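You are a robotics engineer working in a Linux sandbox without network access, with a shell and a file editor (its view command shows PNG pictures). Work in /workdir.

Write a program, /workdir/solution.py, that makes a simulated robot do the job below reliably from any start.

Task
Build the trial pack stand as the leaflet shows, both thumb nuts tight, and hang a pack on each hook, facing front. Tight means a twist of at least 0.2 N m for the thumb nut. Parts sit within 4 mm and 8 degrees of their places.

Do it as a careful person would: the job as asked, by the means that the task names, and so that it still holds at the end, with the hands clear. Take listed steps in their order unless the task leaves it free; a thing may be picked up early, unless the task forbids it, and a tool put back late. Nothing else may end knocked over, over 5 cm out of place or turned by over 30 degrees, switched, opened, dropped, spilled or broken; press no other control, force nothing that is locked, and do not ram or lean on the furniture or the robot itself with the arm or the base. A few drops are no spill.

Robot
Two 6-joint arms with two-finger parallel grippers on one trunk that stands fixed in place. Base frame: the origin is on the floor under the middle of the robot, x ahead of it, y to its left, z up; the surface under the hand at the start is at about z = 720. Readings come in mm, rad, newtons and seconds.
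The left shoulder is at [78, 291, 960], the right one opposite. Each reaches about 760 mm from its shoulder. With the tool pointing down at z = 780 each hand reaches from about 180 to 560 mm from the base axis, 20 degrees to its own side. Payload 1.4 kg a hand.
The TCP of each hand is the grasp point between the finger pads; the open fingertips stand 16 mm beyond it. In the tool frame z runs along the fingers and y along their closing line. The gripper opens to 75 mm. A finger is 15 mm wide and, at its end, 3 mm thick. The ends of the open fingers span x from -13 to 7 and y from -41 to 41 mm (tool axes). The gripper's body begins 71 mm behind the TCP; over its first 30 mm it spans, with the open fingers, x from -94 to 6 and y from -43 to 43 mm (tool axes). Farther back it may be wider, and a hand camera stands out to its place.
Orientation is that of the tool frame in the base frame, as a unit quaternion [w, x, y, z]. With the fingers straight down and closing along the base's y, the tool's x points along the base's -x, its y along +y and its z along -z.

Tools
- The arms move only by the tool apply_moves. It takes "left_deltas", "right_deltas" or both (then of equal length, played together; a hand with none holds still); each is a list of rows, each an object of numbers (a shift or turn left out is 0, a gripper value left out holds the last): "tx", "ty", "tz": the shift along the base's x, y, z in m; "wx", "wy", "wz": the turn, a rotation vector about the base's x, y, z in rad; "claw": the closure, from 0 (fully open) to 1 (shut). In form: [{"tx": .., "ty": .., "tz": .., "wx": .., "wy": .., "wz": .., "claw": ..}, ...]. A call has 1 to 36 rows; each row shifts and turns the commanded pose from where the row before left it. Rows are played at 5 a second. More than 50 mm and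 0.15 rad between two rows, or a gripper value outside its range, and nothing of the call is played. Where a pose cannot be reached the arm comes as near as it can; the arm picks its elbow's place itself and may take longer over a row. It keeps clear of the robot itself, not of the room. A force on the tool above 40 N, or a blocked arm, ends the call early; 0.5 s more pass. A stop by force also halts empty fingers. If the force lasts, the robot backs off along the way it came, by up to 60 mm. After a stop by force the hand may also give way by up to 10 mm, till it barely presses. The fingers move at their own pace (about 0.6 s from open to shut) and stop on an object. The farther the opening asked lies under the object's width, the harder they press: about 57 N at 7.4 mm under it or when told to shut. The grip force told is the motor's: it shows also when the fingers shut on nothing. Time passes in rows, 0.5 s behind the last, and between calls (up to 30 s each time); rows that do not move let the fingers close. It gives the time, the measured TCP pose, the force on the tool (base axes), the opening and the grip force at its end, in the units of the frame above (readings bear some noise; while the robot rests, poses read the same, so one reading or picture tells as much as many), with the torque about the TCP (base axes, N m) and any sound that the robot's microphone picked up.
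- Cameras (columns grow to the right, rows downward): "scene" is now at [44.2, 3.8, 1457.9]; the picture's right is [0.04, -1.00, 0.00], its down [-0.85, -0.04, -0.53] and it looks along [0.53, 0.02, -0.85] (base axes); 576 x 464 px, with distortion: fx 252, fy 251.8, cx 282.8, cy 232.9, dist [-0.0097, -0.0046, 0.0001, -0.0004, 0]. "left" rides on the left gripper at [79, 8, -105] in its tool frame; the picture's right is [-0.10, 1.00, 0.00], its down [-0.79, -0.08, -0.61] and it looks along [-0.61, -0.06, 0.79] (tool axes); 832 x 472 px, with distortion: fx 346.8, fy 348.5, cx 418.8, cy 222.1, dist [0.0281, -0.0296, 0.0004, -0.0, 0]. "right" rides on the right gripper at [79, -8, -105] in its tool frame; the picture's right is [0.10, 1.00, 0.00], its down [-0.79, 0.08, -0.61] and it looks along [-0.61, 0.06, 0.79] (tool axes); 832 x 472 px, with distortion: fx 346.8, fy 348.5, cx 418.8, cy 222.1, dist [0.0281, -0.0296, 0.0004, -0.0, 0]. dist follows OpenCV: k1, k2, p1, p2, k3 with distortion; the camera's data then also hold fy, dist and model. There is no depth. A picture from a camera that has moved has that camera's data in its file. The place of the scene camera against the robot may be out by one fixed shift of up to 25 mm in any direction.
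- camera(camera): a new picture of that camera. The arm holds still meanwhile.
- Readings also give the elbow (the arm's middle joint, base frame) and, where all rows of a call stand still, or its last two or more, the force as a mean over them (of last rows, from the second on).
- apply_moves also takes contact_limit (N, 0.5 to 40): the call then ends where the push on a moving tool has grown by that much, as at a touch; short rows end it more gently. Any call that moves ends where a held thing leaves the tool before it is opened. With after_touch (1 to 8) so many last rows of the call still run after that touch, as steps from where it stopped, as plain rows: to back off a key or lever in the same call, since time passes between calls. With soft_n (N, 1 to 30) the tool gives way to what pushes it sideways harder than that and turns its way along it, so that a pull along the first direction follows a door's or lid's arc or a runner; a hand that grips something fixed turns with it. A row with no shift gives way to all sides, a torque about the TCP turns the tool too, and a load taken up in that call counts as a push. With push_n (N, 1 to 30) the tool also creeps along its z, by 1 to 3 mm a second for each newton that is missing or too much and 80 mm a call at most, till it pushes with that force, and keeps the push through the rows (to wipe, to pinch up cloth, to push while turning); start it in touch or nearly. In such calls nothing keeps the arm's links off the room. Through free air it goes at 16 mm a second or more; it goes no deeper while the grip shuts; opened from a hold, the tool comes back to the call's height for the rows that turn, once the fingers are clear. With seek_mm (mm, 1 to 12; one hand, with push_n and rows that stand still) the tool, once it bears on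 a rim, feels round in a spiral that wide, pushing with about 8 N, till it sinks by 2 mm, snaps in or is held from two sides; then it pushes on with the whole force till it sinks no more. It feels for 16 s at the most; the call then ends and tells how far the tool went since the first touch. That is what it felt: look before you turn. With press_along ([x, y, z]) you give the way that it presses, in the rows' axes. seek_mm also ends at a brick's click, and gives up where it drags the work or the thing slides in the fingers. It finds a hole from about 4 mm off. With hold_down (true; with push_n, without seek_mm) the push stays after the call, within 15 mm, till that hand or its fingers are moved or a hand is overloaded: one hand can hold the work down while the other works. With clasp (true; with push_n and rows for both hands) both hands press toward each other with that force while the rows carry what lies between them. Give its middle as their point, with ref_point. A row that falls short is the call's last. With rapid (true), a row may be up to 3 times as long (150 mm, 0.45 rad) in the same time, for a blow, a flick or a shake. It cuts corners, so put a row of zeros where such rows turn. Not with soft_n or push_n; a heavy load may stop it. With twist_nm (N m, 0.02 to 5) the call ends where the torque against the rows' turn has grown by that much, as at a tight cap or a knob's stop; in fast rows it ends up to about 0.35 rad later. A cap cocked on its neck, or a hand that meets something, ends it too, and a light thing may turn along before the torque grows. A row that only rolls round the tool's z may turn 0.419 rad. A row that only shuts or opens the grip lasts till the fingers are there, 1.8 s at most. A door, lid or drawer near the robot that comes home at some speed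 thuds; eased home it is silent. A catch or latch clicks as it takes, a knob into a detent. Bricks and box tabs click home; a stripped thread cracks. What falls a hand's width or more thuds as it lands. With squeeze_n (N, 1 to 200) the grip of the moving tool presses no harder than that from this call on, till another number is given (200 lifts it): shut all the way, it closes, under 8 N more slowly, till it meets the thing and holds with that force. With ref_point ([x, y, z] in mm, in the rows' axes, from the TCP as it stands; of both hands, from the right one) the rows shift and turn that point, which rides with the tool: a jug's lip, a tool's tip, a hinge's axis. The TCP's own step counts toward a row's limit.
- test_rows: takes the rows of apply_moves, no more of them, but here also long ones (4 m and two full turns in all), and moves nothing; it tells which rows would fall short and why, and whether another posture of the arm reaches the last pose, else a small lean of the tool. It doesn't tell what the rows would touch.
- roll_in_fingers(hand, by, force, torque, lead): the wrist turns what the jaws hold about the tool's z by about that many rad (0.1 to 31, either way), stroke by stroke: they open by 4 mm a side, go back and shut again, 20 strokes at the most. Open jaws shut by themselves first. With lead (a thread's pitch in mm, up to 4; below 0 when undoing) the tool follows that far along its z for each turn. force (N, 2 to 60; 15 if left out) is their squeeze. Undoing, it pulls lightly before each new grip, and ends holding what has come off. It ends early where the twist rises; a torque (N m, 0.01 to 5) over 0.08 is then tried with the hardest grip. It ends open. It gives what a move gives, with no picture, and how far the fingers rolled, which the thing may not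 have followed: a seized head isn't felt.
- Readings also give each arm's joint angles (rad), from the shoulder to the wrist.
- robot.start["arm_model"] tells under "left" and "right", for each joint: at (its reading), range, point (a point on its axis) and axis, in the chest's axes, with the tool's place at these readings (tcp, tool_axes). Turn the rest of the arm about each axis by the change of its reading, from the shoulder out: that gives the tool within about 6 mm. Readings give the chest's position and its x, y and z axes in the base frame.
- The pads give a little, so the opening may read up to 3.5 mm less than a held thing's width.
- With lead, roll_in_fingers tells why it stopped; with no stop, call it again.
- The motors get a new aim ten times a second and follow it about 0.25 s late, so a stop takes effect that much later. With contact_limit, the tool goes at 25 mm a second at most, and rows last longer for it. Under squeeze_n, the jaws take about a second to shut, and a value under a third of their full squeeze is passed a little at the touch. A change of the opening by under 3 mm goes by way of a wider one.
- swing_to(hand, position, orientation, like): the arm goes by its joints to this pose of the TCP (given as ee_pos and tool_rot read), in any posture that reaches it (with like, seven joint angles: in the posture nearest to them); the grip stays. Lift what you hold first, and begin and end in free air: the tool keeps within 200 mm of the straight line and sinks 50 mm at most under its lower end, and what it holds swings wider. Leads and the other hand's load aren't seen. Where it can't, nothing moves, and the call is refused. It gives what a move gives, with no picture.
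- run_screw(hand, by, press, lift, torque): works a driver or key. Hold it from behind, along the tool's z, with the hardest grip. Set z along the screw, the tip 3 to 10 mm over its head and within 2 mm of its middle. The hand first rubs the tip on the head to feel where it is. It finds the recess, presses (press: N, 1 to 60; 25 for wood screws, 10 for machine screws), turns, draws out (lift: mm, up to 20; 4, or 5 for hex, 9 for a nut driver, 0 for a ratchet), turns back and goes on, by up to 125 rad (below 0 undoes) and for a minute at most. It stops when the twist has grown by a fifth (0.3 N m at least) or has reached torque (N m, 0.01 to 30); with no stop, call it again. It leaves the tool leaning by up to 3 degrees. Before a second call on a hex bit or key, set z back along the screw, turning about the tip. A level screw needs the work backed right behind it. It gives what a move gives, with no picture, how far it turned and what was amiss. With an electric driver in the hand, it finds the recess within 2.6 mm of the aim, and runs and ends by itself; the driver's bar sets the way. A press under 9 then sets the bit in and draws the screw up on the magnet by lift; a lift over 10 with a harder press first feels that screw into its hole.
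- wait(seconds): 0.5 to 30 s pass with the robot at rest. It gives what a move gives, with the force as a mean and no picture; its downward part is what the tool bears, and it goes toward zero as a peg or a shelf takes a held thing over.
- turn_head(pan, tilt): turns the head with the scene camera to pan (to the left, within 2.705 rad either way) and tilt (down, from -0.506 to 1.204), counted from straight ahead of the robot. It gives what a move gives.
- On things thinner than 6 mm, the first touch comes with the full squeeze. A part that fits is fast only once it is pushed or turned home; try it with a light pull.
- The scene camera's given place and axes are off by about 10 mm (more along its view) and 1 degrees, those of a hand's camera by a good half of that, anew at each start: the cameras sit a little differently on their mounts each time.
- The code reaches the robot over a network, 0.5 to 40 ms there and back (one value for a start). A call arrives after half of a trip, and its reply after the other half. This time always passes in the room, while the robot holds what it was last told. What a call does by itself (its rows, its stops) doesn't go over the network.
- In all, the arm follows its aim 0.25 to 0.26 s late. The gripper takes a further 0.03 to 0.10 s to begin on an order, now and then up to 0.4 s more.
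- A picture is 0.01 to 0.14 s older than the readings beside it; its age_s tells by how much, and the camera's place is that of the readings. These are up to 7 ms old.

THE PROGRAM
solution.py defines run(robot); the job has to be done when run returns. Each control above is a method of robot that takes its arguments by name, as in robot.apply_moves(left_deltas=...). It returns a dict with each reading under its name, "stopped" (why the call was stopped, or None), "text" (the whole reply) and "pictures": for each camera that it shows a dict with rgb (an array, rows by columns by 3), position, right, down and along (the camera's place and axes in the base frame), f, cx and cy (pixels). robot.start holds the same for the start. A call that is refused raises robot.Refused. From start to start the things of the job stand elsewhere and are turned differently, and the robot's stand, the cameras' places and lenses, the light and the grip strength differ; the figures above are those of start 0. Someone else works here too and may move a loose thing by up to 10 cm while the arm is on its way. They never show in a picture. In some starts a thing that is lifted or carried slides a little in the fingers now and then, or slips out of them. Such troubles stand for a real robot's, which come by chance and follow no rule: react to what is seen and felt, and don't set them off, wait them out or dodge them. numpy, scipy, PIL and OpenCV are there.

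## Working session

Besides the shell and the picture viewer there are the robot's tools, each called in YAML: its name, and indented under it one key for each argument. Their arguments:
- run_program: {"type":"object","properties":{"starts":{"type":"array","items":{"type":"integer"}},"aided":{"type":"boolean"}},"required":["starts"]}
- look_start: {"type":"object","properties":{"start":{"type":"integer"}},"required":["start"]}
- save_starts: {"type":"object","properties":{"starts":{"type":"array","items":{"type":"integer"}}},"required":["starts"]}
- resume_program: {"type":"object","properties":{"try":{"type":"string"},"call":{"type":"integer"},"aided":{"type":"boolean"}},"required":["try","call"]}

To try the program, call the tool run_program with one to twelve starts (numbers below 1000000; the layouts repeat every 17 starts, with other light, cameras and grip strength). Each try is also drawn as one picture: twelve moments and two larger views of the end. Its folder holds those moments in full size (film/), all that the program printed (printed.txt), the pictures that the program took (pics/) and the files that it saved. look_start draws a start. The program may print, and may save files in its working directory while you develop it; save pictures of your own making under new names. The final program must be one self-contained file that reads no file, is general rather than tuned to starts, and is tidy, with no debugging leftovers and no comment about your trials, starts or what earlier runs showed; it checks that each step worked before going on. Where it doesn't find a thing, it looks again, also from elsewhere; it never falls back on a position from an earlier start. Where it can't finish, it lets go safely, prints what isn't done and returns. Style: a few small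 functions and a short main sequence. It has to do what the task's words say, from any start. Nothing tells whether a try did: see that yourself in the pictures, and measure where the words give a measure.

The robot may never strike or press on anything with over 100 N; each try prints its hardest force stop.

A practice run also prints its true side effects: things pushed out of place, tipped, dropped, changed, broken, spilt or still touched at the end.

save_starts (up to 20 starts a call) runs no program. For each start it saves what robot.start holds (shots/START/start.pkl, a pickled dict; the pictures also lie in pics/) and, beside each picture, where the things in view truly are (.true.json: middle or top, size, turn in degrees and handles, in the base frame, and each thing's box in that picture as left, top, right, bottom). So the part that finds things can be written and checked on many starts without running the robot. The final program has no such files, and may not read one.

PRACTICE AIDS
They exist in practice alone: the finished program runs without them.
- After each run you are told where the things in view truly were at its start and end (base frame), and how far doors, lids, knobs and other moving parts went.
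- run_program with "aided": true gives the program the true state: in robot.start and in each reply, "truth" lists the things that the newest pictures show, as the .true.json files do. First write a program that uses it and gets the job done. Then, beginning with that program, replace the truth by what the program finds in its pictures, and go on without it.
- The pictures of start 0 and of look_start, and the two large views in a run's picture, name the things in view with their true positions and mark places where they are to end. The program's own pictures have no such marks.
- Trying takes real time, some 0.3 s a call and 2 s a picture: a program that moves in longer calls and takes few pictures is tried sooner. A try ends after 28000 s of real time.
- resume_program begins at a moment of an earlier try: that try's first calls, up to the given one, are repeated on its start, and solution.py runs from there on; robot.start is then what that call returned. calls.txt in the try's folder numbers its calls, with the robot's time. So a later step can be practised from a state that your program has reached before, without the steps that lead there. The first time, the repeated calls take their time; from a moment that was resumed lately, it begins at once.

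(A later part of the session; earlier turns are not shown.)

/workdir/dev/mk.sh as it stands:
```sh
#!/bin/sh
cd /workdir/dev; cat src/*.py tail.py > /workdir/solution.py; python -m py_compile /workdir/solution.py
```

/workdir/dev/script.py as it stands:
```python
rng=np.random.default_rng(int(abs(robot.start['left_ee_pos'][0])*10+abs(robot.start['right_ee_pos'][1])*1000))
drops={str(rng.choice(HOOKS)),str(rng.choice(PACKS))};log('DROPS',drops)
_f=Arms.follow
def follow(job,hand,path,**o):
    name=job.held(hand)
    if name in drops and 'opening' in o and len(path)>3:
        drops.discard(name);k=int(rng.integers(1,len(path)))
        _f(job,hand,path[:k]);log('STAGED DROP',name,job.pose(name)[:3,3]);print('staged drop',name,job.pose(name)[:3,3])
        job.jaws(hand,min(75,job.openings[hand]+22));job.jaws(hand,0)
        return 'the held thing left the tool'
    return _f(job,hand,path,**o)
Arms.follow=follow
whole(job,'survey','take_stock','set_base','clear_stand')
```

```bash
cd /workdir/dev; ./mk.sh && echo built; cat tail.py
```

```text
built
# ======== development tail
import pickle as _pk, time as _tm, os as _os, sys as _sys, traceback as _tb
exec(open('/workdir/dev/dbg.py').read())
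np.set_printoptions(precision=1,suppress=True,linewidth=220)
_LOG=open('log.txt','w',buffering=1);_T0=_tm.time()
def log(*a): print(*a,file=_LOG)
class Proxy:
    def __init__(s,r): s.r=r;s.n=0;s.start=r.start;s.Refused=r.Refused;s.truth={};s.last=r.start
    def __getattr__(s,k):
        f=getattr(s.r,k)
        def g(**kw):
            o=f(**kw);s.n+=1
            if k=='test_rows':
                if 'would meet' in o['text']: log('   TEST',o['text'][:200])
                return o
            if k=='camera':
                if 'truth' in o: s.truth=o['truth']
                s.pic=o['pictures'][kw['camera']];return o
            s.last=o;h='left' if 'left_deltas' in kw or kw.get('hand')=='left' else 'right'
            rows=kw.get(h+'_deltas',[]);d=[sum(r.get(a,0) for r in rows)*(1000 if a[0]=='t' else 57.3) for a in('tx','ty','tz','wx','wy','wz')]
            log(f"    #{s.n} {k[:5]} {h[0]} n{len(rows)} {np.array(d)}",{a:b for a,b in kw.items() if 'deltas' not in a and a!='hand'} or '',o.get(h+'_ee_pos'),'F',o.get(h+'_ft_force'),'w',o.get(h+'_width'),'Tz',o.get(h+'_wrist_torque',[0,0,0])[2],o.get(h+'_grasp_force'),o.get('stopped') or '',*[f'{a}={b}' for a,b in o.items() if 'sound' in a or 'heard' in a])
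            return o
        return g
def _wrap(cls,name,show=None):
    f=getattr(cls,name)
    def g(self,*a,**k):
        log(f'{_tm.time()-_T0:.0f}s #{self.robot.n} {name}',*[x if isinstance(x,str) else f'grip(p{x.pitch} w{x.width} b{x.centre[2,3]:.0f})' if isinstance(x,Grip) else x[:3,3] if getattr(x,'shape',0)==(4,4) else '' for x in a])
        try: r=f(self,*a,**k)
        except Setback as e:
            if not getattr(e,'told',0): log('  !!',name,e);e.told=1
            raise
        if show: log('   ->',show(r))
        return r
    setattr(cls,name,g)
for _c,_ns in ((Arms,'travel'),(Eyes,'examine locate survey take_stock'),(Planner,'plan base_way'),(Fitter,'present watch engage release start_nut'),(Job,'fit recover set_base clear_stand inspect keep_track'),(Hands,'grasp check_load set_down fetch put_aside make_room drag_base let_go')):
    for _n in _ns.split(): _wrap(_c,_n)
_gl=Fitter.glance
def _glance(self,hand,*a,**k): _gl(self,hand,*a,**k);_mate(self,'GLANCE')
Fitter.glance=_glance
def _mate(self,tag):
    m=getattr(self,'_m',None)
    if m: log('  ',tag,self.apart(m),untwist(self.offset(m.name))[3:]/DEG,'sd %.2f'%self.doubt(m)[1],*([terr(self,m.name,m.target)] if tag!=' step' and self.robot.truth else []))
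_st=Fitter.steer;_wa=Fitter.watch;_pe=Eyes.peer
def _steer(self,hand,mate,*a,**k): self._m=mate;_st(self,hand,mate,*a,**k);_mate(self,' step')
def _watch(self,hand,mate,*a,**k): self._m=mate;_wa(self,hand,mate,*a,**k)
def _peer(self,hand,point,*a,**k):
    r=_pe(self,hand,point,*a,**k)
    if r is not None:
        d=point-self.pose(hand+' camera')[:3,3];log('   ray az %.0f el %.0f d %.0f'%(np.arctan2(d[1],d[0])/DEG,np.arcsin(d[2]/norm(d))/DEG,norm(d)))
        if self.held(OTHER[hand]): _mate(self,'WATCH')
    return r
Fitter.steer=_steer;Fitter.watch=_watch;Eyes.peer=_peer
_rs=World.resolve;_tr=World.trials;_T=[]
def _trials(self,*a): _T[:]=_tr(self,*a);return list(_T)
def _resolve(self,name,views,odds):
    r=_rs(self,name,views,odds);T=_T
    log('   RESOLVE',name,len(views),r,*(['%.3f'%T[0][0],apply(T[0][2],KINDS[name].shape.middle),T[0][2][:3,2]*10] if T else []))
    if r and len(views)>1: cmp(self,name)
    return r
World.resolve=_resolve;World.trials=_trials
_ap=Fitter.apart
def _apart(self,m):
    r=_ap(self,m)
    if m.name in NUTS and m.target=='bar': log('   PULLED',r);cmp(self,m.name,'bar')
    return r
Fitter.apart=_apart
_wrap(Fitter,'has_caught',str);_wrap(Fitter,'sink',lambda r:round(r,1));_wrap(Eyes,'spot',str);_wrap(Arms,'glide',lambda r:round(r,2))
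_oa=World.observe_all;_SUP={};_ft=World.fitted
def _fitted(self,view,name,*a):
    r=_ft(self,view,name,*a)
    if r[0]: _SUP[name]=r[0].support
    return r
World.fitted=_fitted
def _raw(job,n,view,names):
    pic=dict(job.robot.pic);pic['rgb']=cv2.imencode('.jpg',pic['rgb'],[1,96])[1]
    _pk.dump(dict(pic=pic,camera=view.camera,names=names,cov=job.cov,slots=job.slots,parts=job.parts,openings=job.openings,truth=job.robot.truth,frames={k:(type(f).__name__,f.__dict__) for k,f in job.frames.items()}),open(f'raw_{n:04d}.pkl','wb'))
def _observe_all(self,view,names):
    n=self.robot.n;_raw(self,n,view,names);_SUP.clear();sc=_oa(self,view,names)
    log(f'   #{n} {view.camera}',' '.join(f"{k.split()[0][:3]}{k.split()[-1][0]}:{'-' if v is None else int(v*100)}" for k,v in sc.items()),*([f"sup{_SUP['base'][0]*100:.0f}"] if 'base' in _SUP else []))
    cv2.imwrite(f'ov_{n:04d}.jpg',overlay(self,view,list(sc),scores=sc)[...,::-1],[1,88])
    return sc
World.observe_all=_observe_all
def checkpoint(job,tag):
    d=dict(job.__dict__);p=d.pop('robot');d['reply']={k:v for k,v in d['reply'].items() if k!='pictures'};d['view']=d['_m']=d['watched']=d['scene']=None
    fr={k:(type(f).__name__,f.__dict__) for k,f in d.pop('frames').items()};gr={h:g.__dict__ for h,g in d.pop('grips').items()}
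    _pk.dump((p.n,d,fr,gr),open(f'ck_{p.n:04d}.pkl','wb'));log(f'==== checkpoint {tag} call {p.n}')
def restore(job,f):
    n,d,fr,gr=_pk.load(open(f,'rb'));job.__dict__.update(d);job.robot.n=n;job.frames={}
    for k,(t,dd) in fr.items(): o=object.__new__(globals()[t]);o.__dict__.update(dd);job.frames[k]=o
    for h,dd in gr.items(): o=object.__new__(Grip);o.__dict__.update(dd);job.grips[h]=o
    job.read(job.robot.start);job.setbacks=0
    job.__dict__.setdefault('lost',set());job.__dict__.setdefault('absences',Counter());job.__dict__.setdefault('mishaps',Counter());job.__dict__.setdefault('touched',set())
    job.facing={**dict.fromkeys(KINDS,0.0),**job.facing}
    job.base_places=[];job.__dict__.setdefault('fallen',set(HOOKS))
    if 'inland' not in d: job.inland=depth_in(job.table)-40
_fi=Job.fit;_rc=Job.recover
def _fit(self,name): checkpoint(self,name);_fi(self,name);cmp(self,name);rel(self,name)
def _recover(self): checkpoint(self,'setback');_rc(self)
Job.fit=_fit;Job.recover=_recover
def rel(job,name): log('REL',name,untwist(job.offset(name))*[1,1,1,57.3,57.3,57.3],'sd',np.sqrt(np.diag(job.relative(name,SEATS[name][0])[1]))*[1,1,1,57.3,57.3,57.3])
def state(job):
    for n in job.parts: T=job.pose(n);log(f'  {n:12s} on {job.frames[n].parent:10s}',apply(T,KINDS[n].shape.middle),round(yaw_of(T),1),'tilt',round(np.degrees(np.arccos(min(1,T[2,2]))),1),n in job.sure)
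_run=run
def whole(job,*steps):
    with suppress(Setback):
        for step in steps: checkpoint(job,step);job.persist(getattr(job,step))
        for name in SEATS:
            if steps or not job.done(name): job.persist(job.fit,name)
        job.persist(job.inspect)
        for name in PACKS:
            job.persist(job.fit,name)
        log('FACING',job.facing)
    job.finish()
def run(robot):
    job=Job(Proxy(robot))
    try: exec(open('/workdir/dev/script.py').read(),{**globals(),'job':job,'robot':job.robot})
    except Exception as e: log(_tb.format_exc());print('FAILED',repr(e));checkpoint(job,'failed')
    state(job);print('calls',job.robot.n,'time',round(_tm.time()-_T0))
def cmp(job,*names):
    TN={'stand base':['base'],'parts holder':['holder'],'crossbar':['bar'],'thumb nut':NUTS,'stand post':POSTS,'display hook':HOOKS,'vitamin d pack':PACKS[:1],'probiotic pack':PACKS[1:2],'melatonin pack':PACKS[2:]}
    for n in names:
        T=job.pose(n);m=apply(T,KINDS[n].shape.middle)
        c=[t for t in job.robot.truth if n in TN.get(t['name'],[])]
        if c:
            t=min(c,key=lambda t:norm(m-t['centre']));log('   TRUE',n,t['centre'],t.get('yaw'),t.get('tilt'),'err',m-t['centre'],round(yaw_of(T),1))

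_TN={'stand base':['base'],'parts holder':['holder'],'crossbar':['bar'],'thumb nut':NUTS,'stand post':POSTS,'display hook':HOOKS,'vitamin d pack':PACKS[:1],'probiotic pack':PACKS[1:2],'melatonin pack':PACKS[2:]}
def terr(job,a,b):
    e=[]
    for n in (a,b):
        m=apply(job.pose(n),KINDS[n].shape.middle);c=[t for t in job.robot.truth if n in _TN.get(t['name'],[])]
        if not c: return ''
        e.append(min((m-t['centre'] for t in c),key=norm))
    return 'ERR '+str((e[0]-e[1])@job.pose('base')[:3,:3])
```

run_program:
  starts: [110,104,105,106,108,109,114,115]
  aided: true

```text
start 110: the program ran to its end; ended at 1493 s after 1013 calls; force stops 0; side effects: none; picture: runs/065_start110/film.png
truly, at the start (base frame, mm): stand base middle [457.0, 142.0, 739.0], turned -76.0 degrees; stand post middle [393.0, -140.0, 809.0], turned -110.0 degrees; stand post middle [366.0, -215.0, 809.0], turned -110.0 degrees; crossbar middle [326.0, 101.0, 731.0], turned -90.0 degrees; display hook middle [309.0, -97.0, 755.0], turned -110.0 degrees; vitamin d pack middle [361.0, 362.0, 767.0], turned -82.0 degrees; display hook middle [291.0, -146.0, 755.0], turned -110.0 degrees; probiotic pack middle [239.0, 233.0, 767.0], turned -90.0 degrees; display hook middle [274.0, -195.0, 755.0], turned -110.0 degrees; melatonin pack middle [475.0, 379.0, 767.0], turned -116.0 degrees; thumb nut middle [249.0, 302.0, 728.0], turned 77.0 degrees; thumb nut middle [232.0, 120.0, 728.0], turned -70.0 degrees; parts holder middle [323.0, -157.0, 742.0], turned -110.0 degrees; biotin bottle middle [305.0, -340.0, 758.0], turned -105.0 degrees; ginkgo bottle middle [405.0, -340.0, 761.0], turned -90.0 degrees; magnesium bottle middle [275.0, -425.0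, 764.0], turned -80.0 degrees
truly, at the end (base frame, mm): stand base middle [412.0, 76.0, 739.0], turned -103.0 degrees; stand post middle [468.0, 188.0, 807.0], turned -105.0 degrees; stand post middle [413.0, -50.0, 807.0], turned -15.0 degrees; crossbar middle [441.0, 70.0, 869.0], turned -103.0 degrees; display hook middle [429.0, 147.0, 868.0], turned -103.0 degrees; vitamin d pack middle [430.0, 147.0, 825.0], turned -103.0 degrees; display hook middle [413.0, 76.0, 868.0], turned -103.0 degrees; probiotic pack middle [412.0, 76.0, 825.0], turned -103.0 degrees; display hook middle [396.0, 5.0, 868.0], turned -103.0 degrees; melatonin pack middle [396.0, 5.0, 825.0], turned -103.0 degrees; thumb nut middle [468.0, 188.0, 886.0], turned 72.0 degrees; thumb nut middle [413.0, -49.0, 886.0], turned -117.0 degrees; magnesium bottle middle [275.0, -425.0, 764.0], turned -80.0 degrees; brown carton left bottom flap middle [295.0, -580.0, 728.0], turned to 0.0 degrees (shut 90.0, open 0.0); brown carton front bottom flap middle [291.0, -610.0, 722.0], turned to 0.0 degrees (shut 90.0, open 0.0); biotin bottle middle [305.0, -340.0, 758.0], turned -105.0 degrees
truly, parts that move: brown carton left bottom flap turns from 90 (shut) to 0 (open) degrees: 0 at the start, 0 to 0 on the way, 0 at the end; brown carton front bottom flap turns from 90 (shut) to 0 (open) degrees: 0 at the start, 0 to 0 on the way, 0 at the end
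The first nut is tight: it bears 0.35 N m.
The second nut is tight: it bears 0.35 N m.
staged drop first hook [313.9 -85.9 925.6]
Setback: the arm was stopped: the held thing left the tool.
Setback: there is no way to take the first hook to its place.
staged drop green pack [329.9 343.7 761.1]
Setback: the arm was stopped: the held thing left the tool.
The stand is built and the packs hang on it.
calls 1013 time 1710

start 104: the program ran to its end; ended at 1530 s after 964 calls; force stops 0; side effects: none; picture: runs/065_start104/film.png
truly, at the start (base frame, mm): stand base middle [598.0, 98.0, 739.0], turned -93.0 degrees; stand post middle [608.0, -122.0, 809.0], turned -75.0 degrees; stand post middle [629.0, -199.0, 809.0], turned -75.0 degrees; crossbar middle [412.0, 43.0, 731.0], turned -89.0 degrees; display hook middle [514.0, -135.0, 755.0], turned -75.0 degrees; vitamin d pack middle [614.0, 373.0, 767.0], turned -100.0 degrees; display hook middle [528.0, -185.0, 755.0], turned -75.0 degrees; probiotic pack middle [410.0, 213.0, 767.0], turned -5.0 degrees; display hook middle [542.0, -235.0, 755.0], turned -75.0 degrees; melatonin pack middle [477.0, 252.0, 767.0], turned 174.0 degrees; thumb nut middle [351.0, 219.0, 728.0], turned 6.0 degrees; thumb nut middle [351.0, 29.0, 728.0], turned 71.0 degrees; magnesium bottle middle [375.0, -425.0, 764.0], turned -80.0 degrees; biotin bottle middle [405.0, -340.0, 758.0], turned -105.0 degrees; turmeric bottle middle [465.0, -425.0, 763.0], turned -65.0 degrees; brown carton left bottom flap middle [395.0, -580.0, 728.0], turned to 0.0 degrees (shut 90.0, open 0.0)
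truly, at the end (base frame, mm): stand base middle [401.0, 28.0, 739.0], turned -96.0 degrees; stand post middle [444.0, 146.0, 807.0], turned -8.0 degrees; stand post middle [418.0, -96.0, 807.0], turned -98.0 degrees; crossbar middle [431.0, 25.0, 869.0], turned -96.0 degrees; display hook middle [410.0, 100.0, 868.0], turned -96.0 degrees; vitamin d pack middle [614.0, 373.0, 767.0], turned -100.0 degrees; display hook middle [403.0, 28.0, 868.0], turned -96.0 degrees; probiotic pack middle [410.0, 213.0, 767.0], turned -5.0 degrees; display hook middle [464.0, -29.0, 732.0], turned 35.0 degrees; melatonin pack middle [477.0, 252.0, 767.0], turned 174.0 degrees; thumb nut middle [444.0, 146.0, 886.0], turned -162.0 degrees; thumb nut middle [418.0, -96.0, 886.0], turned 62.0 degrees; magnesium bottle middle [375.0, -425.0, 764.0], turned -80.0 degrees; brown carton left bottom flap middle [395.0, -580.0, 728.0], turned to 0.0 degrees (shut 90.0, open 0.0); brown carton front bottom flap middle [391.0, -610.0, 722.0], turned to 0.0 degrees (shut 90.0, open 0.0); biotin bottle middle [405.0, -340.0, 758.0], turned -105.0 degrees
truly, parts that move: brown carton left bottom flap turns from 90 (shut) to 0 (open) degrees: 0 at the start, 0 to 0 on the way, 0 at the end; brown carton front bottom flap turns from 90 (shut) to 0 (open) degrees: 0 at the start, 0 to 0 on the way, 0 at the end
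The first nut is tight: it bears 0.36 N m.
The second nut is tight: it bears 0.37 N m.
staged drop third hook [ 436.1  -60.2 1029. ]
Setback: the arm was stopped: the held thing left the tool.
Setback: there is no way to take the third hook to its place.
Setback: there is no way to take the third hook to its place.
Setback: there is no way to take the third hook to its place.
Setback: there is no way to take the third hook to its place.
Setback: there is no way to take the third hook to its place.
Setback: there is no way to take the third hook to its place.
Setback: there is no way to take the third hook to its place.
Not done: third hook, orange pack, green pack, blue pack.
calls 964 time 1734

start 105: the program ran to its end; ended at 2207 s after 1110 calls; force stops 0; side effects: none; picture: runs/065_start105/film.png
truly, at the start (base frame, mm): stand base middle [505.0, -27.0, 739.0], turned -64.0 degrees; stand post middle [494.0, -257.0, 809.0], turned -72.0 degrees; stand post middle [519.0, -334.0, 809.0], turned -72.0 degrees; crossbar middle [334.0, -37.0, 731.0], turned -91.0 degrees; display hook middle [402.0, -275.0, 755.0], turned -72.0 degrees; vitamin d pack middle [372.0, 294.0, 767.0], turned 41.0 degrees; display hook middle [418.0, -324.0, 755.0], turned -72.0 degrees; probiotic pack middle [363.0, 215.0, 767.0], turned 92.0 degrees; display hook middle [434.0, -374.0, 755.0], turned -72.0 degrees; melatonin pack middle [537.0, 168.0, 767.0], turned 164.0 degrees; thumb nut middle [290.0, 136.0, 728.0], turned 79.0 degrees; thumb nut middle [279.0, 46.0, 728.0], turned -37.0 degrees; biotin bottle middle [305.0, -490.0, 758.0], turned -105.0 degrees; magnesium bottle middle [275.0, -575.0, 764.0], turned -80.0 degrees; turmeric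 bottle middle [365.0, -575.0, 763.0], turned -65.0 degrees; ginkgo bottle middle [405.0, -490.0, 761.0], turned -90.0 degrees
truly, at the end (base frame, mm): stand base middle [394.0, 1.0, 739.0], turned -90.0 degrees; stand post middle [424.0, 123.0, 807.0], turned -1.0 degrees; stand post middle [424.0, -121.0, 807.0], turned -92.0 degrees; crossbar middle [425.0, 1.0, 869.0], turned -90.0 degrees; display hook middle [398.0, -277.0, 752.0], turned -72.0 degrees; vitamin d pack middle [372.0, 294.0, 767.0], turned 41.0 degrees; display hook middle [417.0, -324.0, 755.0], turned -72.0 degrees; probiotic pack middle [363.0, 215.0, 767.0], turned 92.0 degrees; display hook middle [433.0, -374.0, 755.0], turned -72.0 degrees; melatonin pack middle [537.0, 168.0, 767.0], turned 164.0 degrees; thumb nut middle [424.0, 123.0, 886.0], turned 85.0 degrees; thumb nut middle [424.0, -121.0, 886.0], turned 113.0 degrees; magnesium bottle middle [275.0, -575.0, 764.0], turned -80.0 degrees; biotin bottle middle [305.0, -490.0, 758.0], turned -105.0 degrees; turmeric bottle middle [365.0, -575.0, 763.0], turned -65.0 degrees; ginkgo bottle middle [405.0, -490.0, 761.0], turned -90.0 degrees
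Setback: the base is not where it was.
Setback: the thread of the first nut has not caught.
The first nut is tight: it bears 0.57 N m.
The second nut is tight: it bears 0.43 N m.
staged drop first hook [ 429.5 -267.   842.8]
Setback: the arm was stopped: the held thing left the tool.
Setback: there is no way to take the first hook to its place.
Setback: there is no way to take the first hook to its place.
Setback: there is no way to take the first hook to its place.
Setback: there is no way to take the first hook to its place.
Setback: there is no way to take the first hook to its place.
Setback: the first hook cannot be found.
Setback: the first hook cannot be found.
Not done: first hook, second hook, third hook, orange pack, green pack, blue pack.
calls 1110 time 2283

start 106: the program ran to its end; ended at 1404 s after 851 calls; force stops 0; side effects: none; picture: runs/065_start106/film.png
truly, at the start (base frame, mm): stand base middle [554.0, 56.0, 739.0], turned -178.0 degrees; stand post middle [451.0, -173.0, 809.0], turned -113.0 degrees; stand post middle [420.0, -247.0, 809.0], turned -113.0 degrees; crossbar middle [373.0, 76.0, 731.0], turned -91.0 degrees; display hook middle [370.0, -125.0, 755.0], turned -113.0 degrees; vitamin d pack middle [487.0, 305.0, 767.0], turned -77.0 degrees; display hook middle [350.0, -173.0, 755.0], turned -113.0 degrees; probiotic pack middle [420.0, 317.0, 767.0], turned -78.0 degrees; display hook middle [329.0, -220.0, 755.0], turned -113.0 degrees; melatonin pack middle [431.0, 215.0, 767.0], turned -83.0 degrees; thumb nut middle [305.0, 89.0, 728.0], turned 104.0 degrees; thumb nut middle [303.0, 1.0, 728.0], turned 14.0 degrees; parts holder middle [380.0, -186.0, 742.0], turned -113.0 degrees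; biotin bottle middle [355.0, -390.0, 758.0], turned -105.0 degrees; ginkgo bottle middle [455.0, -390.0, 761.0], turned -90.0 degrees; magnesium bottle middle [325.0, -475.0, 764.0], turned -80.0 degrees
truly, at the end (base frame, mm): stand base middle [402.0, 68.0, 739.0], turned -103.0 degrees; stand post middle [458.0, 180.0, 807.0], turned -104.0 degrees; stand post middle [404.0, -58.0, 807.0], turned -15.0 degrees; crossbar middle [431.0, 61.0, 869.0], turned -103.0 degrees; display hook middle [462.0, 62.0, 732.0], turned 40.0 degrees; vitamin d pack middle [487.0, 305.0, 767.0], turned -77.0 degrees; display hook middle [350.0, -173.0, 755.0], turned -113.0 degrees; probiotic pack middle [420.0, 317.0, 767.0], turned -78.0 degrees; display hook middle [329.0, -220.0, 755.0], turned -113.0 degrees; melatonin pack middle [579.0, 284.0, 730.0], turned -73.0 degrees; thumb nut middle [458.0, 180.0, 886.0], turned -65.0 degrees; thumb nut middle [404.0, -58.0, 886.0], turned 169.0 degrees; magnesium bottle middle [325.0, -475.0, 764.0], turned -80.0 degrees; biotin bottle middle [355.0, -390.0, 758.0], turned -105.0 degrees; brown carton left bottom flap middle [345.0, -630.0, 728.0], turned to 0.0 degrees (shut 90.0, open 0.0); turmeric bottle middle [415.0, -475.0, 763.0], turned -65.0 degrees
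truly, parts that move: brown carton left bottom flap turns from 90 (shut) to 0 (open) degrees: 0 at the start, 0 to 0 on the way, 0 at the end; brown carton front bottom flap turns from 90 (shut) to 0 (open) degrees: 0 at the start, 0 to 0 on the way, 0 at the end
Setback: the arm was stopped: stopped in row 12 (right hand): the held thing left the tool; the commanded pose is now the measured one.
staged drop blue pack [526.9 270.2 876.7]
Setback: the arm was stopped: the held thing left the tool.
The first nut is tight: it bears 0.36 N m.
The second nut is tight: it bears 0.36 N m.
staged drop first hook [ 448.5  -35.6 1006.3]
Setback: the arm was stopped: the held thing left the tool.
Setback: there is no way to take the first hook to its place.
Setback: there is no way to take the first hook to its place.
Setback: there is no way to take the first hook to its place.
Setback: there is no way to take the first hook to its place.
Setback: there is no way to take the first hook to its place.
Setback: there is no way to take the first hook to its place.
Setback: there is no way to take the first hook to its place.
Not done: first hook, second hook, third hook, orange pack, green pack, blue pack.
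calls 851 time 1556

start 108: the program ran to its end; ended at 1491 s after 925 calls; force stops 0; side effects: none; picture: runs/065_start108/film.png
truly, at the start (base frame, mm): stand base middle [534.0, 56.0, 739.0], turned -77.0 degrees; stand post middle [599.0, -209.0, 809.0], turned -109.0 degrees; stand post middle [572.0, -285.0, 809.0], turned -109.0 degrees; crossbar middle [380.0, 13.0, 731.0], turned -86.0 degrees; display hook middle [515.0, -167.0, 755.0], turned -109.0 degrees; vitamin d pack middle [441.0, 312.0, 767.0], turned 89.0 degrees; display hook middle [498.0, -216.0, 755.0], turned -109.0 degrees; probiotic pack middle [365.0, 264.0, 767.0], turned -134.0 degrees; display hook middle [480.0, -265.0, 755.0], turned -109.0 degrees; thumb nut middle [308.0, 1.0, 728.0], turned 18.0 degrees; thumb nut middle [328.0, -137.0, 728.0], turned -96.0 degrees; magnesium bottle middle [325.0, -475.0, 764.0], turned -80.0 degrees; turmeric bottle middle [415.0, -475.0, 763.0], turned -65.0 degrees; biotin bottle middle [355.0, -390.0, 758.0], turned -105.0 degrees; ginkgo bottle middle [455.0, -390.0, 761.0], turned -90.0 degrees; cranberry bottle middle [505.0, -475.0, 762.0], turned -98.0 degrees
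truly, at the end (base frame, mm): stand base middle [409.0, 37.0, 739.0], turned -96.0 degrees; stand post middle [451.0, 156.0, 807.0], turned -8.0 degrees; stand post middle [427.0, -87.0, 807.0], turned -98.0 degrees; crossbar middle [439.0, 35.0, 869.0], turned -95.0 degrees; display hook middle [418.0, 113.0, 868.0], turned -95.0 degrees; vitamin d pack middle [441.0, 312.0, 767.0], turned 89.0 degrees; display hook middle [411.0, 39.0, 868.0], turned -95.0 degrees; probiotic pack middle [365.0, 264.0, 767.0], turned -134.0 degrees; display hook middle [523.0, -60.0, 727.0], turned -107.0 degrees; melatonin pack middle [505.0, 302.0, 767.0], turned -111.0 degrees; thumb nut middle [451.0, 156.0, 886.0], turned -144.0 degrees; thumb nut middle [427.0, -87.0, 886.0], turned 136.0 degrees; magnesium bottle middle [325.0, -475.0, 764.0], turned -80.0 degrees; biotin bottle middle [355.0, -390.0, 758.0], turned -105.0 degrees; brown carton left bottom flap middle [345.0, -630.0, 728.0], turned to 0.0 degrees (shut 90.0, open 0.0); turmeric bottle middle [415.0, -475.0, 763.0], turned -65.0 degrees
truly, parts that move: brown carton left bottom flap turns from 90 (shut) to 0 (open) degrees: 0 at the start, 0 to 0 on the way, 0 at the end; brown carton front bottom flap turns from 90 (shut) to 0 (open) degrees: 0 at the start, 0 to 0 on the way, 0 at the end
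Setback: the base is not where it was.
The first nut is tight: it bears 0.39 N m.
The second nut is tight: it bears 0.40 N m.
staged drop third hook [ 491.1 -279.8  859.3]
Setback: the arm was stopped: the held thing left the tool.
Setback: there is no way to take the third hook to its place.
Setback: there is no way to take the third hook to its place.
Setback: there is no way to take the third hook to its place.
Setback: there is no way to take the third hook to its place.
Setback: there is no way to take the third hook to its place.
Setback: there is no way to take the third hook to its place.
Setback: there is no way to take the third hook to its place.
Not done: third hook, orange pack, green pack, blue pack.
calls 925 time 1678

start 109: the program ran to its end; ended at 1918 s after 1048 calls; force stops 0; side effects: hooks hook on the floor; picture: runs/065_start109/film.png
truly, at the start (base frame, mm): stand base middle [420.0, 123.0, 739.0], turned 80.0 degrees; stand post middle [471.0, -107.0, 809.0], turned -66.0 degrees; stand post middle [504.0, -179.0, 809.0], turned -66.0 degrees; crossbar middle [274.0, 142.0, 731.0], turned -81.0 degrees; display hook middle [347.0, -83.0, 727.0], turned -141.0 degrees; vitamin d pack middle [391.0, 462.0, 767.0], turned -15.0 degrees; display hook middle [402.0, -182.0, 755.0], turned -66.0 degrees; probiotic pack middle [196.0, 243.0, 767.0], turned -45.0 degrees; display hook middle [424.0, -229.0, 755.0], turned -66.0 degrees; melatonin pack middle [426.0, 312.0, 767.0], turned -94.0 degrees; thumb nut middle [205.0, 139.0, 728.0], turned -4.0 degrees; thumb nut middle [249.0, -34.0, 728.0], turned -143.0 degrees; parts holder middle [433.0, -168.0, 742.0], turned -66.0 degrees; ginkgo bottle middle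 [355.0, -340.0, 761.0], turned -90.0 degrees; biotin bottle middle [255.0, -340.0, 758.0], turned -105.0 degrees; leaflet middle [658.0, 26.0, 853.0], turned -89.0 degrees
truly, at the end (base frame, mm): stand base middle [403.0, 80.0, 739.0], turned -103.0 degrees; stand post middle [459.0, 193.0, 807.0], turned -15.0 degrees; stand post middle [406.0, -46.0, 807.0], turned -15.0 degrees; crossbar middle [433.0, 74.0, 869.0], turned -102.0 degrees; vitamin d pack middle [391.0, 462.0, 767.0], turned -15.0 degrees; display hook middle [402.0, -182.0, 755.0], turned -65.0 degrees; probiotic pack middle [196.0, 243.0, 767.0], turned -45.0 degrees; display hook middle [424.0, -229.0, 755.0], turned -65.0 degrees; melatonin pack middle [296.0, -97.0, 767.0], turned -167.0 degrees; thumb nut middle [459.0, 193.0, 886.0], turned 12.0 degrees; thumb nut middle [406.0, -46.0, 886.0], turned -126.0 degrees; magnesium bottle middle [225.0, -425.0, 764.0], turned -80.0 degrees; brown carton left bottom flap middle [245.0, -580.0, 728.0], turned to 0.0 degrees (shut 90.0, open 0.0); turmeric bottle middle [315.0, -425.0, 763.0], turned -65.0 degrees; brown carton front bottom flap middle [241.0, -610.0, 722.0], turned to 0.0 degrees (shut 90.0, open 0.0); biotin bottle middle [255.0, -340.0, 758.0], turned -105.0 degrees
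truly, parts that move: brown carton left bottom flap turns from 90 (shut) to 0 (open) degrees: 0 at the start, 0 to 0 on the way, 0 at the end; brown carton front bottom flap turns from 90 (shut) to 0 (open) degrees: 0 at the start, 0 to 0 on the way, 0 at the end
staged drop first hook [516.4 500.1 996.1]
Setback: the arm was stopped: the held thing left the tool.
staged drop blue pack [503.9 352.5 769.4]
Setback: the arm was stopped: the held thing left the tool.
The first nut is tight: it bears 0.34 N m.
The second nut is tight: it bears 0.36 N m.
Setback: there is no way to take the first hook to its place.
Setback: there is no way to take the first hook to its place.
Setback: there is no way to take the first hook to its place.
Setback: there is no way to take the first hook to its place.
Setback: there is no way to take the first hook to its place.
Setback: there is no way to take the first hook to its place.
Setback: there is no way to take the first hook to its place.
Setback: there is no way to take the first hook to its place.
Not done: first hook, second hook, third hook, orange pack, green pack, blue pack.
calls 1048 time 2010

start 114: the program ran to its end; ended at 1620 s after 963 calls; force stops 1, the hardest at 40 N; side effects: none; picture: runs/065_start114/film.png
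truly, at the start (base frame, mm): stand base middle [554.0, 92.0, 739.0], turned -66.0 degrees; stand post middle [541.0, -153.0, 809.0], turned -103.0 degrees; stand post middle [523.0, -231.0, 809.0], turned -103.0 degrees; crossbar middle [388.0, 80.0, 731.0], turned 96.0 degrees; display hook middle [453.0, -120.0, 755.0], turned -103.0 degrees; vitamin d pack middle [510.0, 364.0, 767.0], turned 80.0 degrees; display hook middle [441.0, -171.0, 755.0], turned -103.0 degrees; probiotic pack middle [307.0, 201.0, 767.0], turned -69.0 degrees; display hook middle [429.0, -222.0, 755.0], turned -103.0 degrees; melatonin pack middle [466.0, 297.0, 767.0], turned 2.0 degrees; thumb nut middle [397.0, 263.0, 728.0], turned 102.0 degrees; thumb nut middle [324.0, -33.0, 728.0], turned 104.0 degrees; magnesium bottle middle [325.0, -475.0, 764.0], turned -80.0 degrees; biotin bottle middle [355.0, -390.0, 758.0], turned -105.0 degrees; turmeric bottle middle [415.0, -475.0, 763.0], turned -65.0 degrees; ginkgo bottle middle [455.0, -390.0, 761.0], turned -90.0 degrees
truly, at the end (base frame, mm): stand base middle [406.0, 89.0, 739.0], turned -103.0 degrees; stand post middle [463.0, 201.0, 807.0], turned -14.0 degrees; stand post middle [408.0, -37.0, 807.0], turned -15.0 degrees; crossbar middle [436.0, 82.0, 869.0], turned 77.0 degrees; display hook middle [456.0, -118.0, 756.0], turned -103.0 degrees; vitamin d pack middle [510.0, 364.0, 767.0], turned 80.0 degrees; display hook middle [440.0, -171.0, 755.0], turned -103.0 degrees; probiotic pack middle [419.0, 299.0, 767.0], turned -56.0 degrees; display hook middle [429.0, -222.0, 755.0], turned -103.0 degrees; melatonin pack middle [449.0, 384.0, 767.0], turned -73.0 degrees; thumb nut middle [463.0, 201.0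, 886.0], turned -102.0 degrees; thumb nut middle [408.0, -37.0, 886.0], turned 108.0 degrees; magnesium bottle middle [325.0, -475.0, 764.0], turned -80.0 degrees; biotin bottle middle [355.0, -390.0, 758.0], turned -105.0 degrees; brown carton left bottom flap middle [345.0, -630.0, 728.0], turned to 0.0 degrees (shut 90.0, open 0.0); turmeric bottle middle [415.0, -475.0, 763.0], turned -65.0 degrees
truly, parts that move: brown carton left bottom flap turns from 90 (shut) to 0 (open) degrees: 0 at the start, 0 to 0 on the way, 0 at the end
The first nut is tight: it bears 0.36 N m.
The second nut is tight: it bears 0.44 N m.
staged drop first hook [ 487.9 -124.9  968.6]
Setback: the arm was stopped: the held thing left the tool.
Setback: there is no way to take the first hook to its place.
Setback: there is no way to take the first hook to its place.
Setback: there is no way to take the first hook to its place.
Setback: there is no way to take the first hook to its place.
Setback: there is no way to take the first hook to its place.
Setback: there is no way to take the first hook to its place.
Setback: there is no way to take the first hook to its place.
Not done: first hook, second hook, third hook, orange pack, green pack, blue pack.
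calls 963 time 1746

start 115: the program ran to its end; ended at 1507 s after 1026 calls; force stops 0; side effects: none; picture: runs/065_start115/film.png
truly, at the start (base frame, mm): stand base middle [553.0, 88.0, 739.0], turned -114.0 degrees; stand post middle [651.0, -196.0, 809.0], turned -104.0 degrees; stand post middle [632.0, -274.0, 809.0], turned -104.0 degrees; crossbar middle [397.0, 107.0, 731.0], turned -92.0 degrees; display hook middle [563.0, -163.0, 755.0], turned -104.0 degrees; vitamin d pack middle [507.0, 368.0, 767.0], turned -83.0 degrees; display hook middle [551.0, -213.0, 755.0], turned -104.0 degrees; probiotic pack middle [305.0, 268.0, 767.0], turned -114.0 degrees; display hook middle [538.0, -264.0, 755.0], turned -104.0 degrees; melatonin pack middle [354.0, 247.0, 767.0], turned -79.0 degrees; thumb nut middle [306.0, 36.0, 728.0], turned 60.0 degrees; thumb nut middle [297.0, -110.0, 728.0], turned 154.0 degrees; magnesium bottle middle [325.0, -475.0, 764.0], turned -80.0 degrees; biotin bottle middle [355.0, -390.0, 758.0], turned -105.0 degrees; turmeric bottle middle [415.0, -475.0, 763.0], turned -65.0 degrees; ginkgo bottle middle [455.0, -390.0, 761.0], turned -90.0 degrees
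truly, at the end (base frame, mm): stand base middle [414.0, 6.0, 739.0], turned -90.0 degrees; stand post middle [445.0, 127.0, 807.0], turned -2.0 degrees; stand post middle [443.0, -117.0, 807.0], turned -93.0 degrees; crossbar middle [444.0, 6.0, 869.0], turned -90.0 degrees; display hook middle [416.0, 81.0, 868.0], turned -90.0 degrees; vitamin d pack middle [414.0, 81.0, 825.0], turned -89.0 degrees; display hook middle [415.0, 7.0, 868.0], turned -90.0 degrees; probiotic pack middle [415.0, 7.0, 825.0], turned -91.0 degrees; display hook middle [415.0, -68.0, 868.0], turned -90.0 degrees; melatonin pack middle [414.0, -68.0, 825.0], turned -91.0 degrees; thumb nut middle [445.0, 127.0, 886.0], turned 110.0 degrees; thumb nut middle [443.0, -117.0, 886.0], turned 170.0 degrees; magnesium bottle middle [325.0, -475.0, 764.0], turned -80.0 degrees; biotin bottle middle [355.0, -390.0, 758.0], turned -105.0 degrees; brown carton left bottom flap middle [345.0, -630.0, 728.0], turned to 0.0 degrees (shut 90.0, open 0.0); turmeric bottle middle [415.0, -475.0, 763.0], turned -65.0 degrees
truly, parts that move: brown carton left bottom flap turns from 90 (shut) to 0 (open) degrees: 0 at the start, 0 to 0 on the way, 0 at the end
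The first nut is tight: it bears 0.37 N m.
The second nut is tight: it bears 0.42 N m.
staged drop first hook [ 586.1 -145.8  831.6]
Setback: the arm was stopped: the held thing left the tool.
staged drop blue pack [373.5 246.9 768.9]
Setback: the arm was stopped: the held thing left the tool.
The stand is built and the packs hang on it.
calls 1026 time 1728
```

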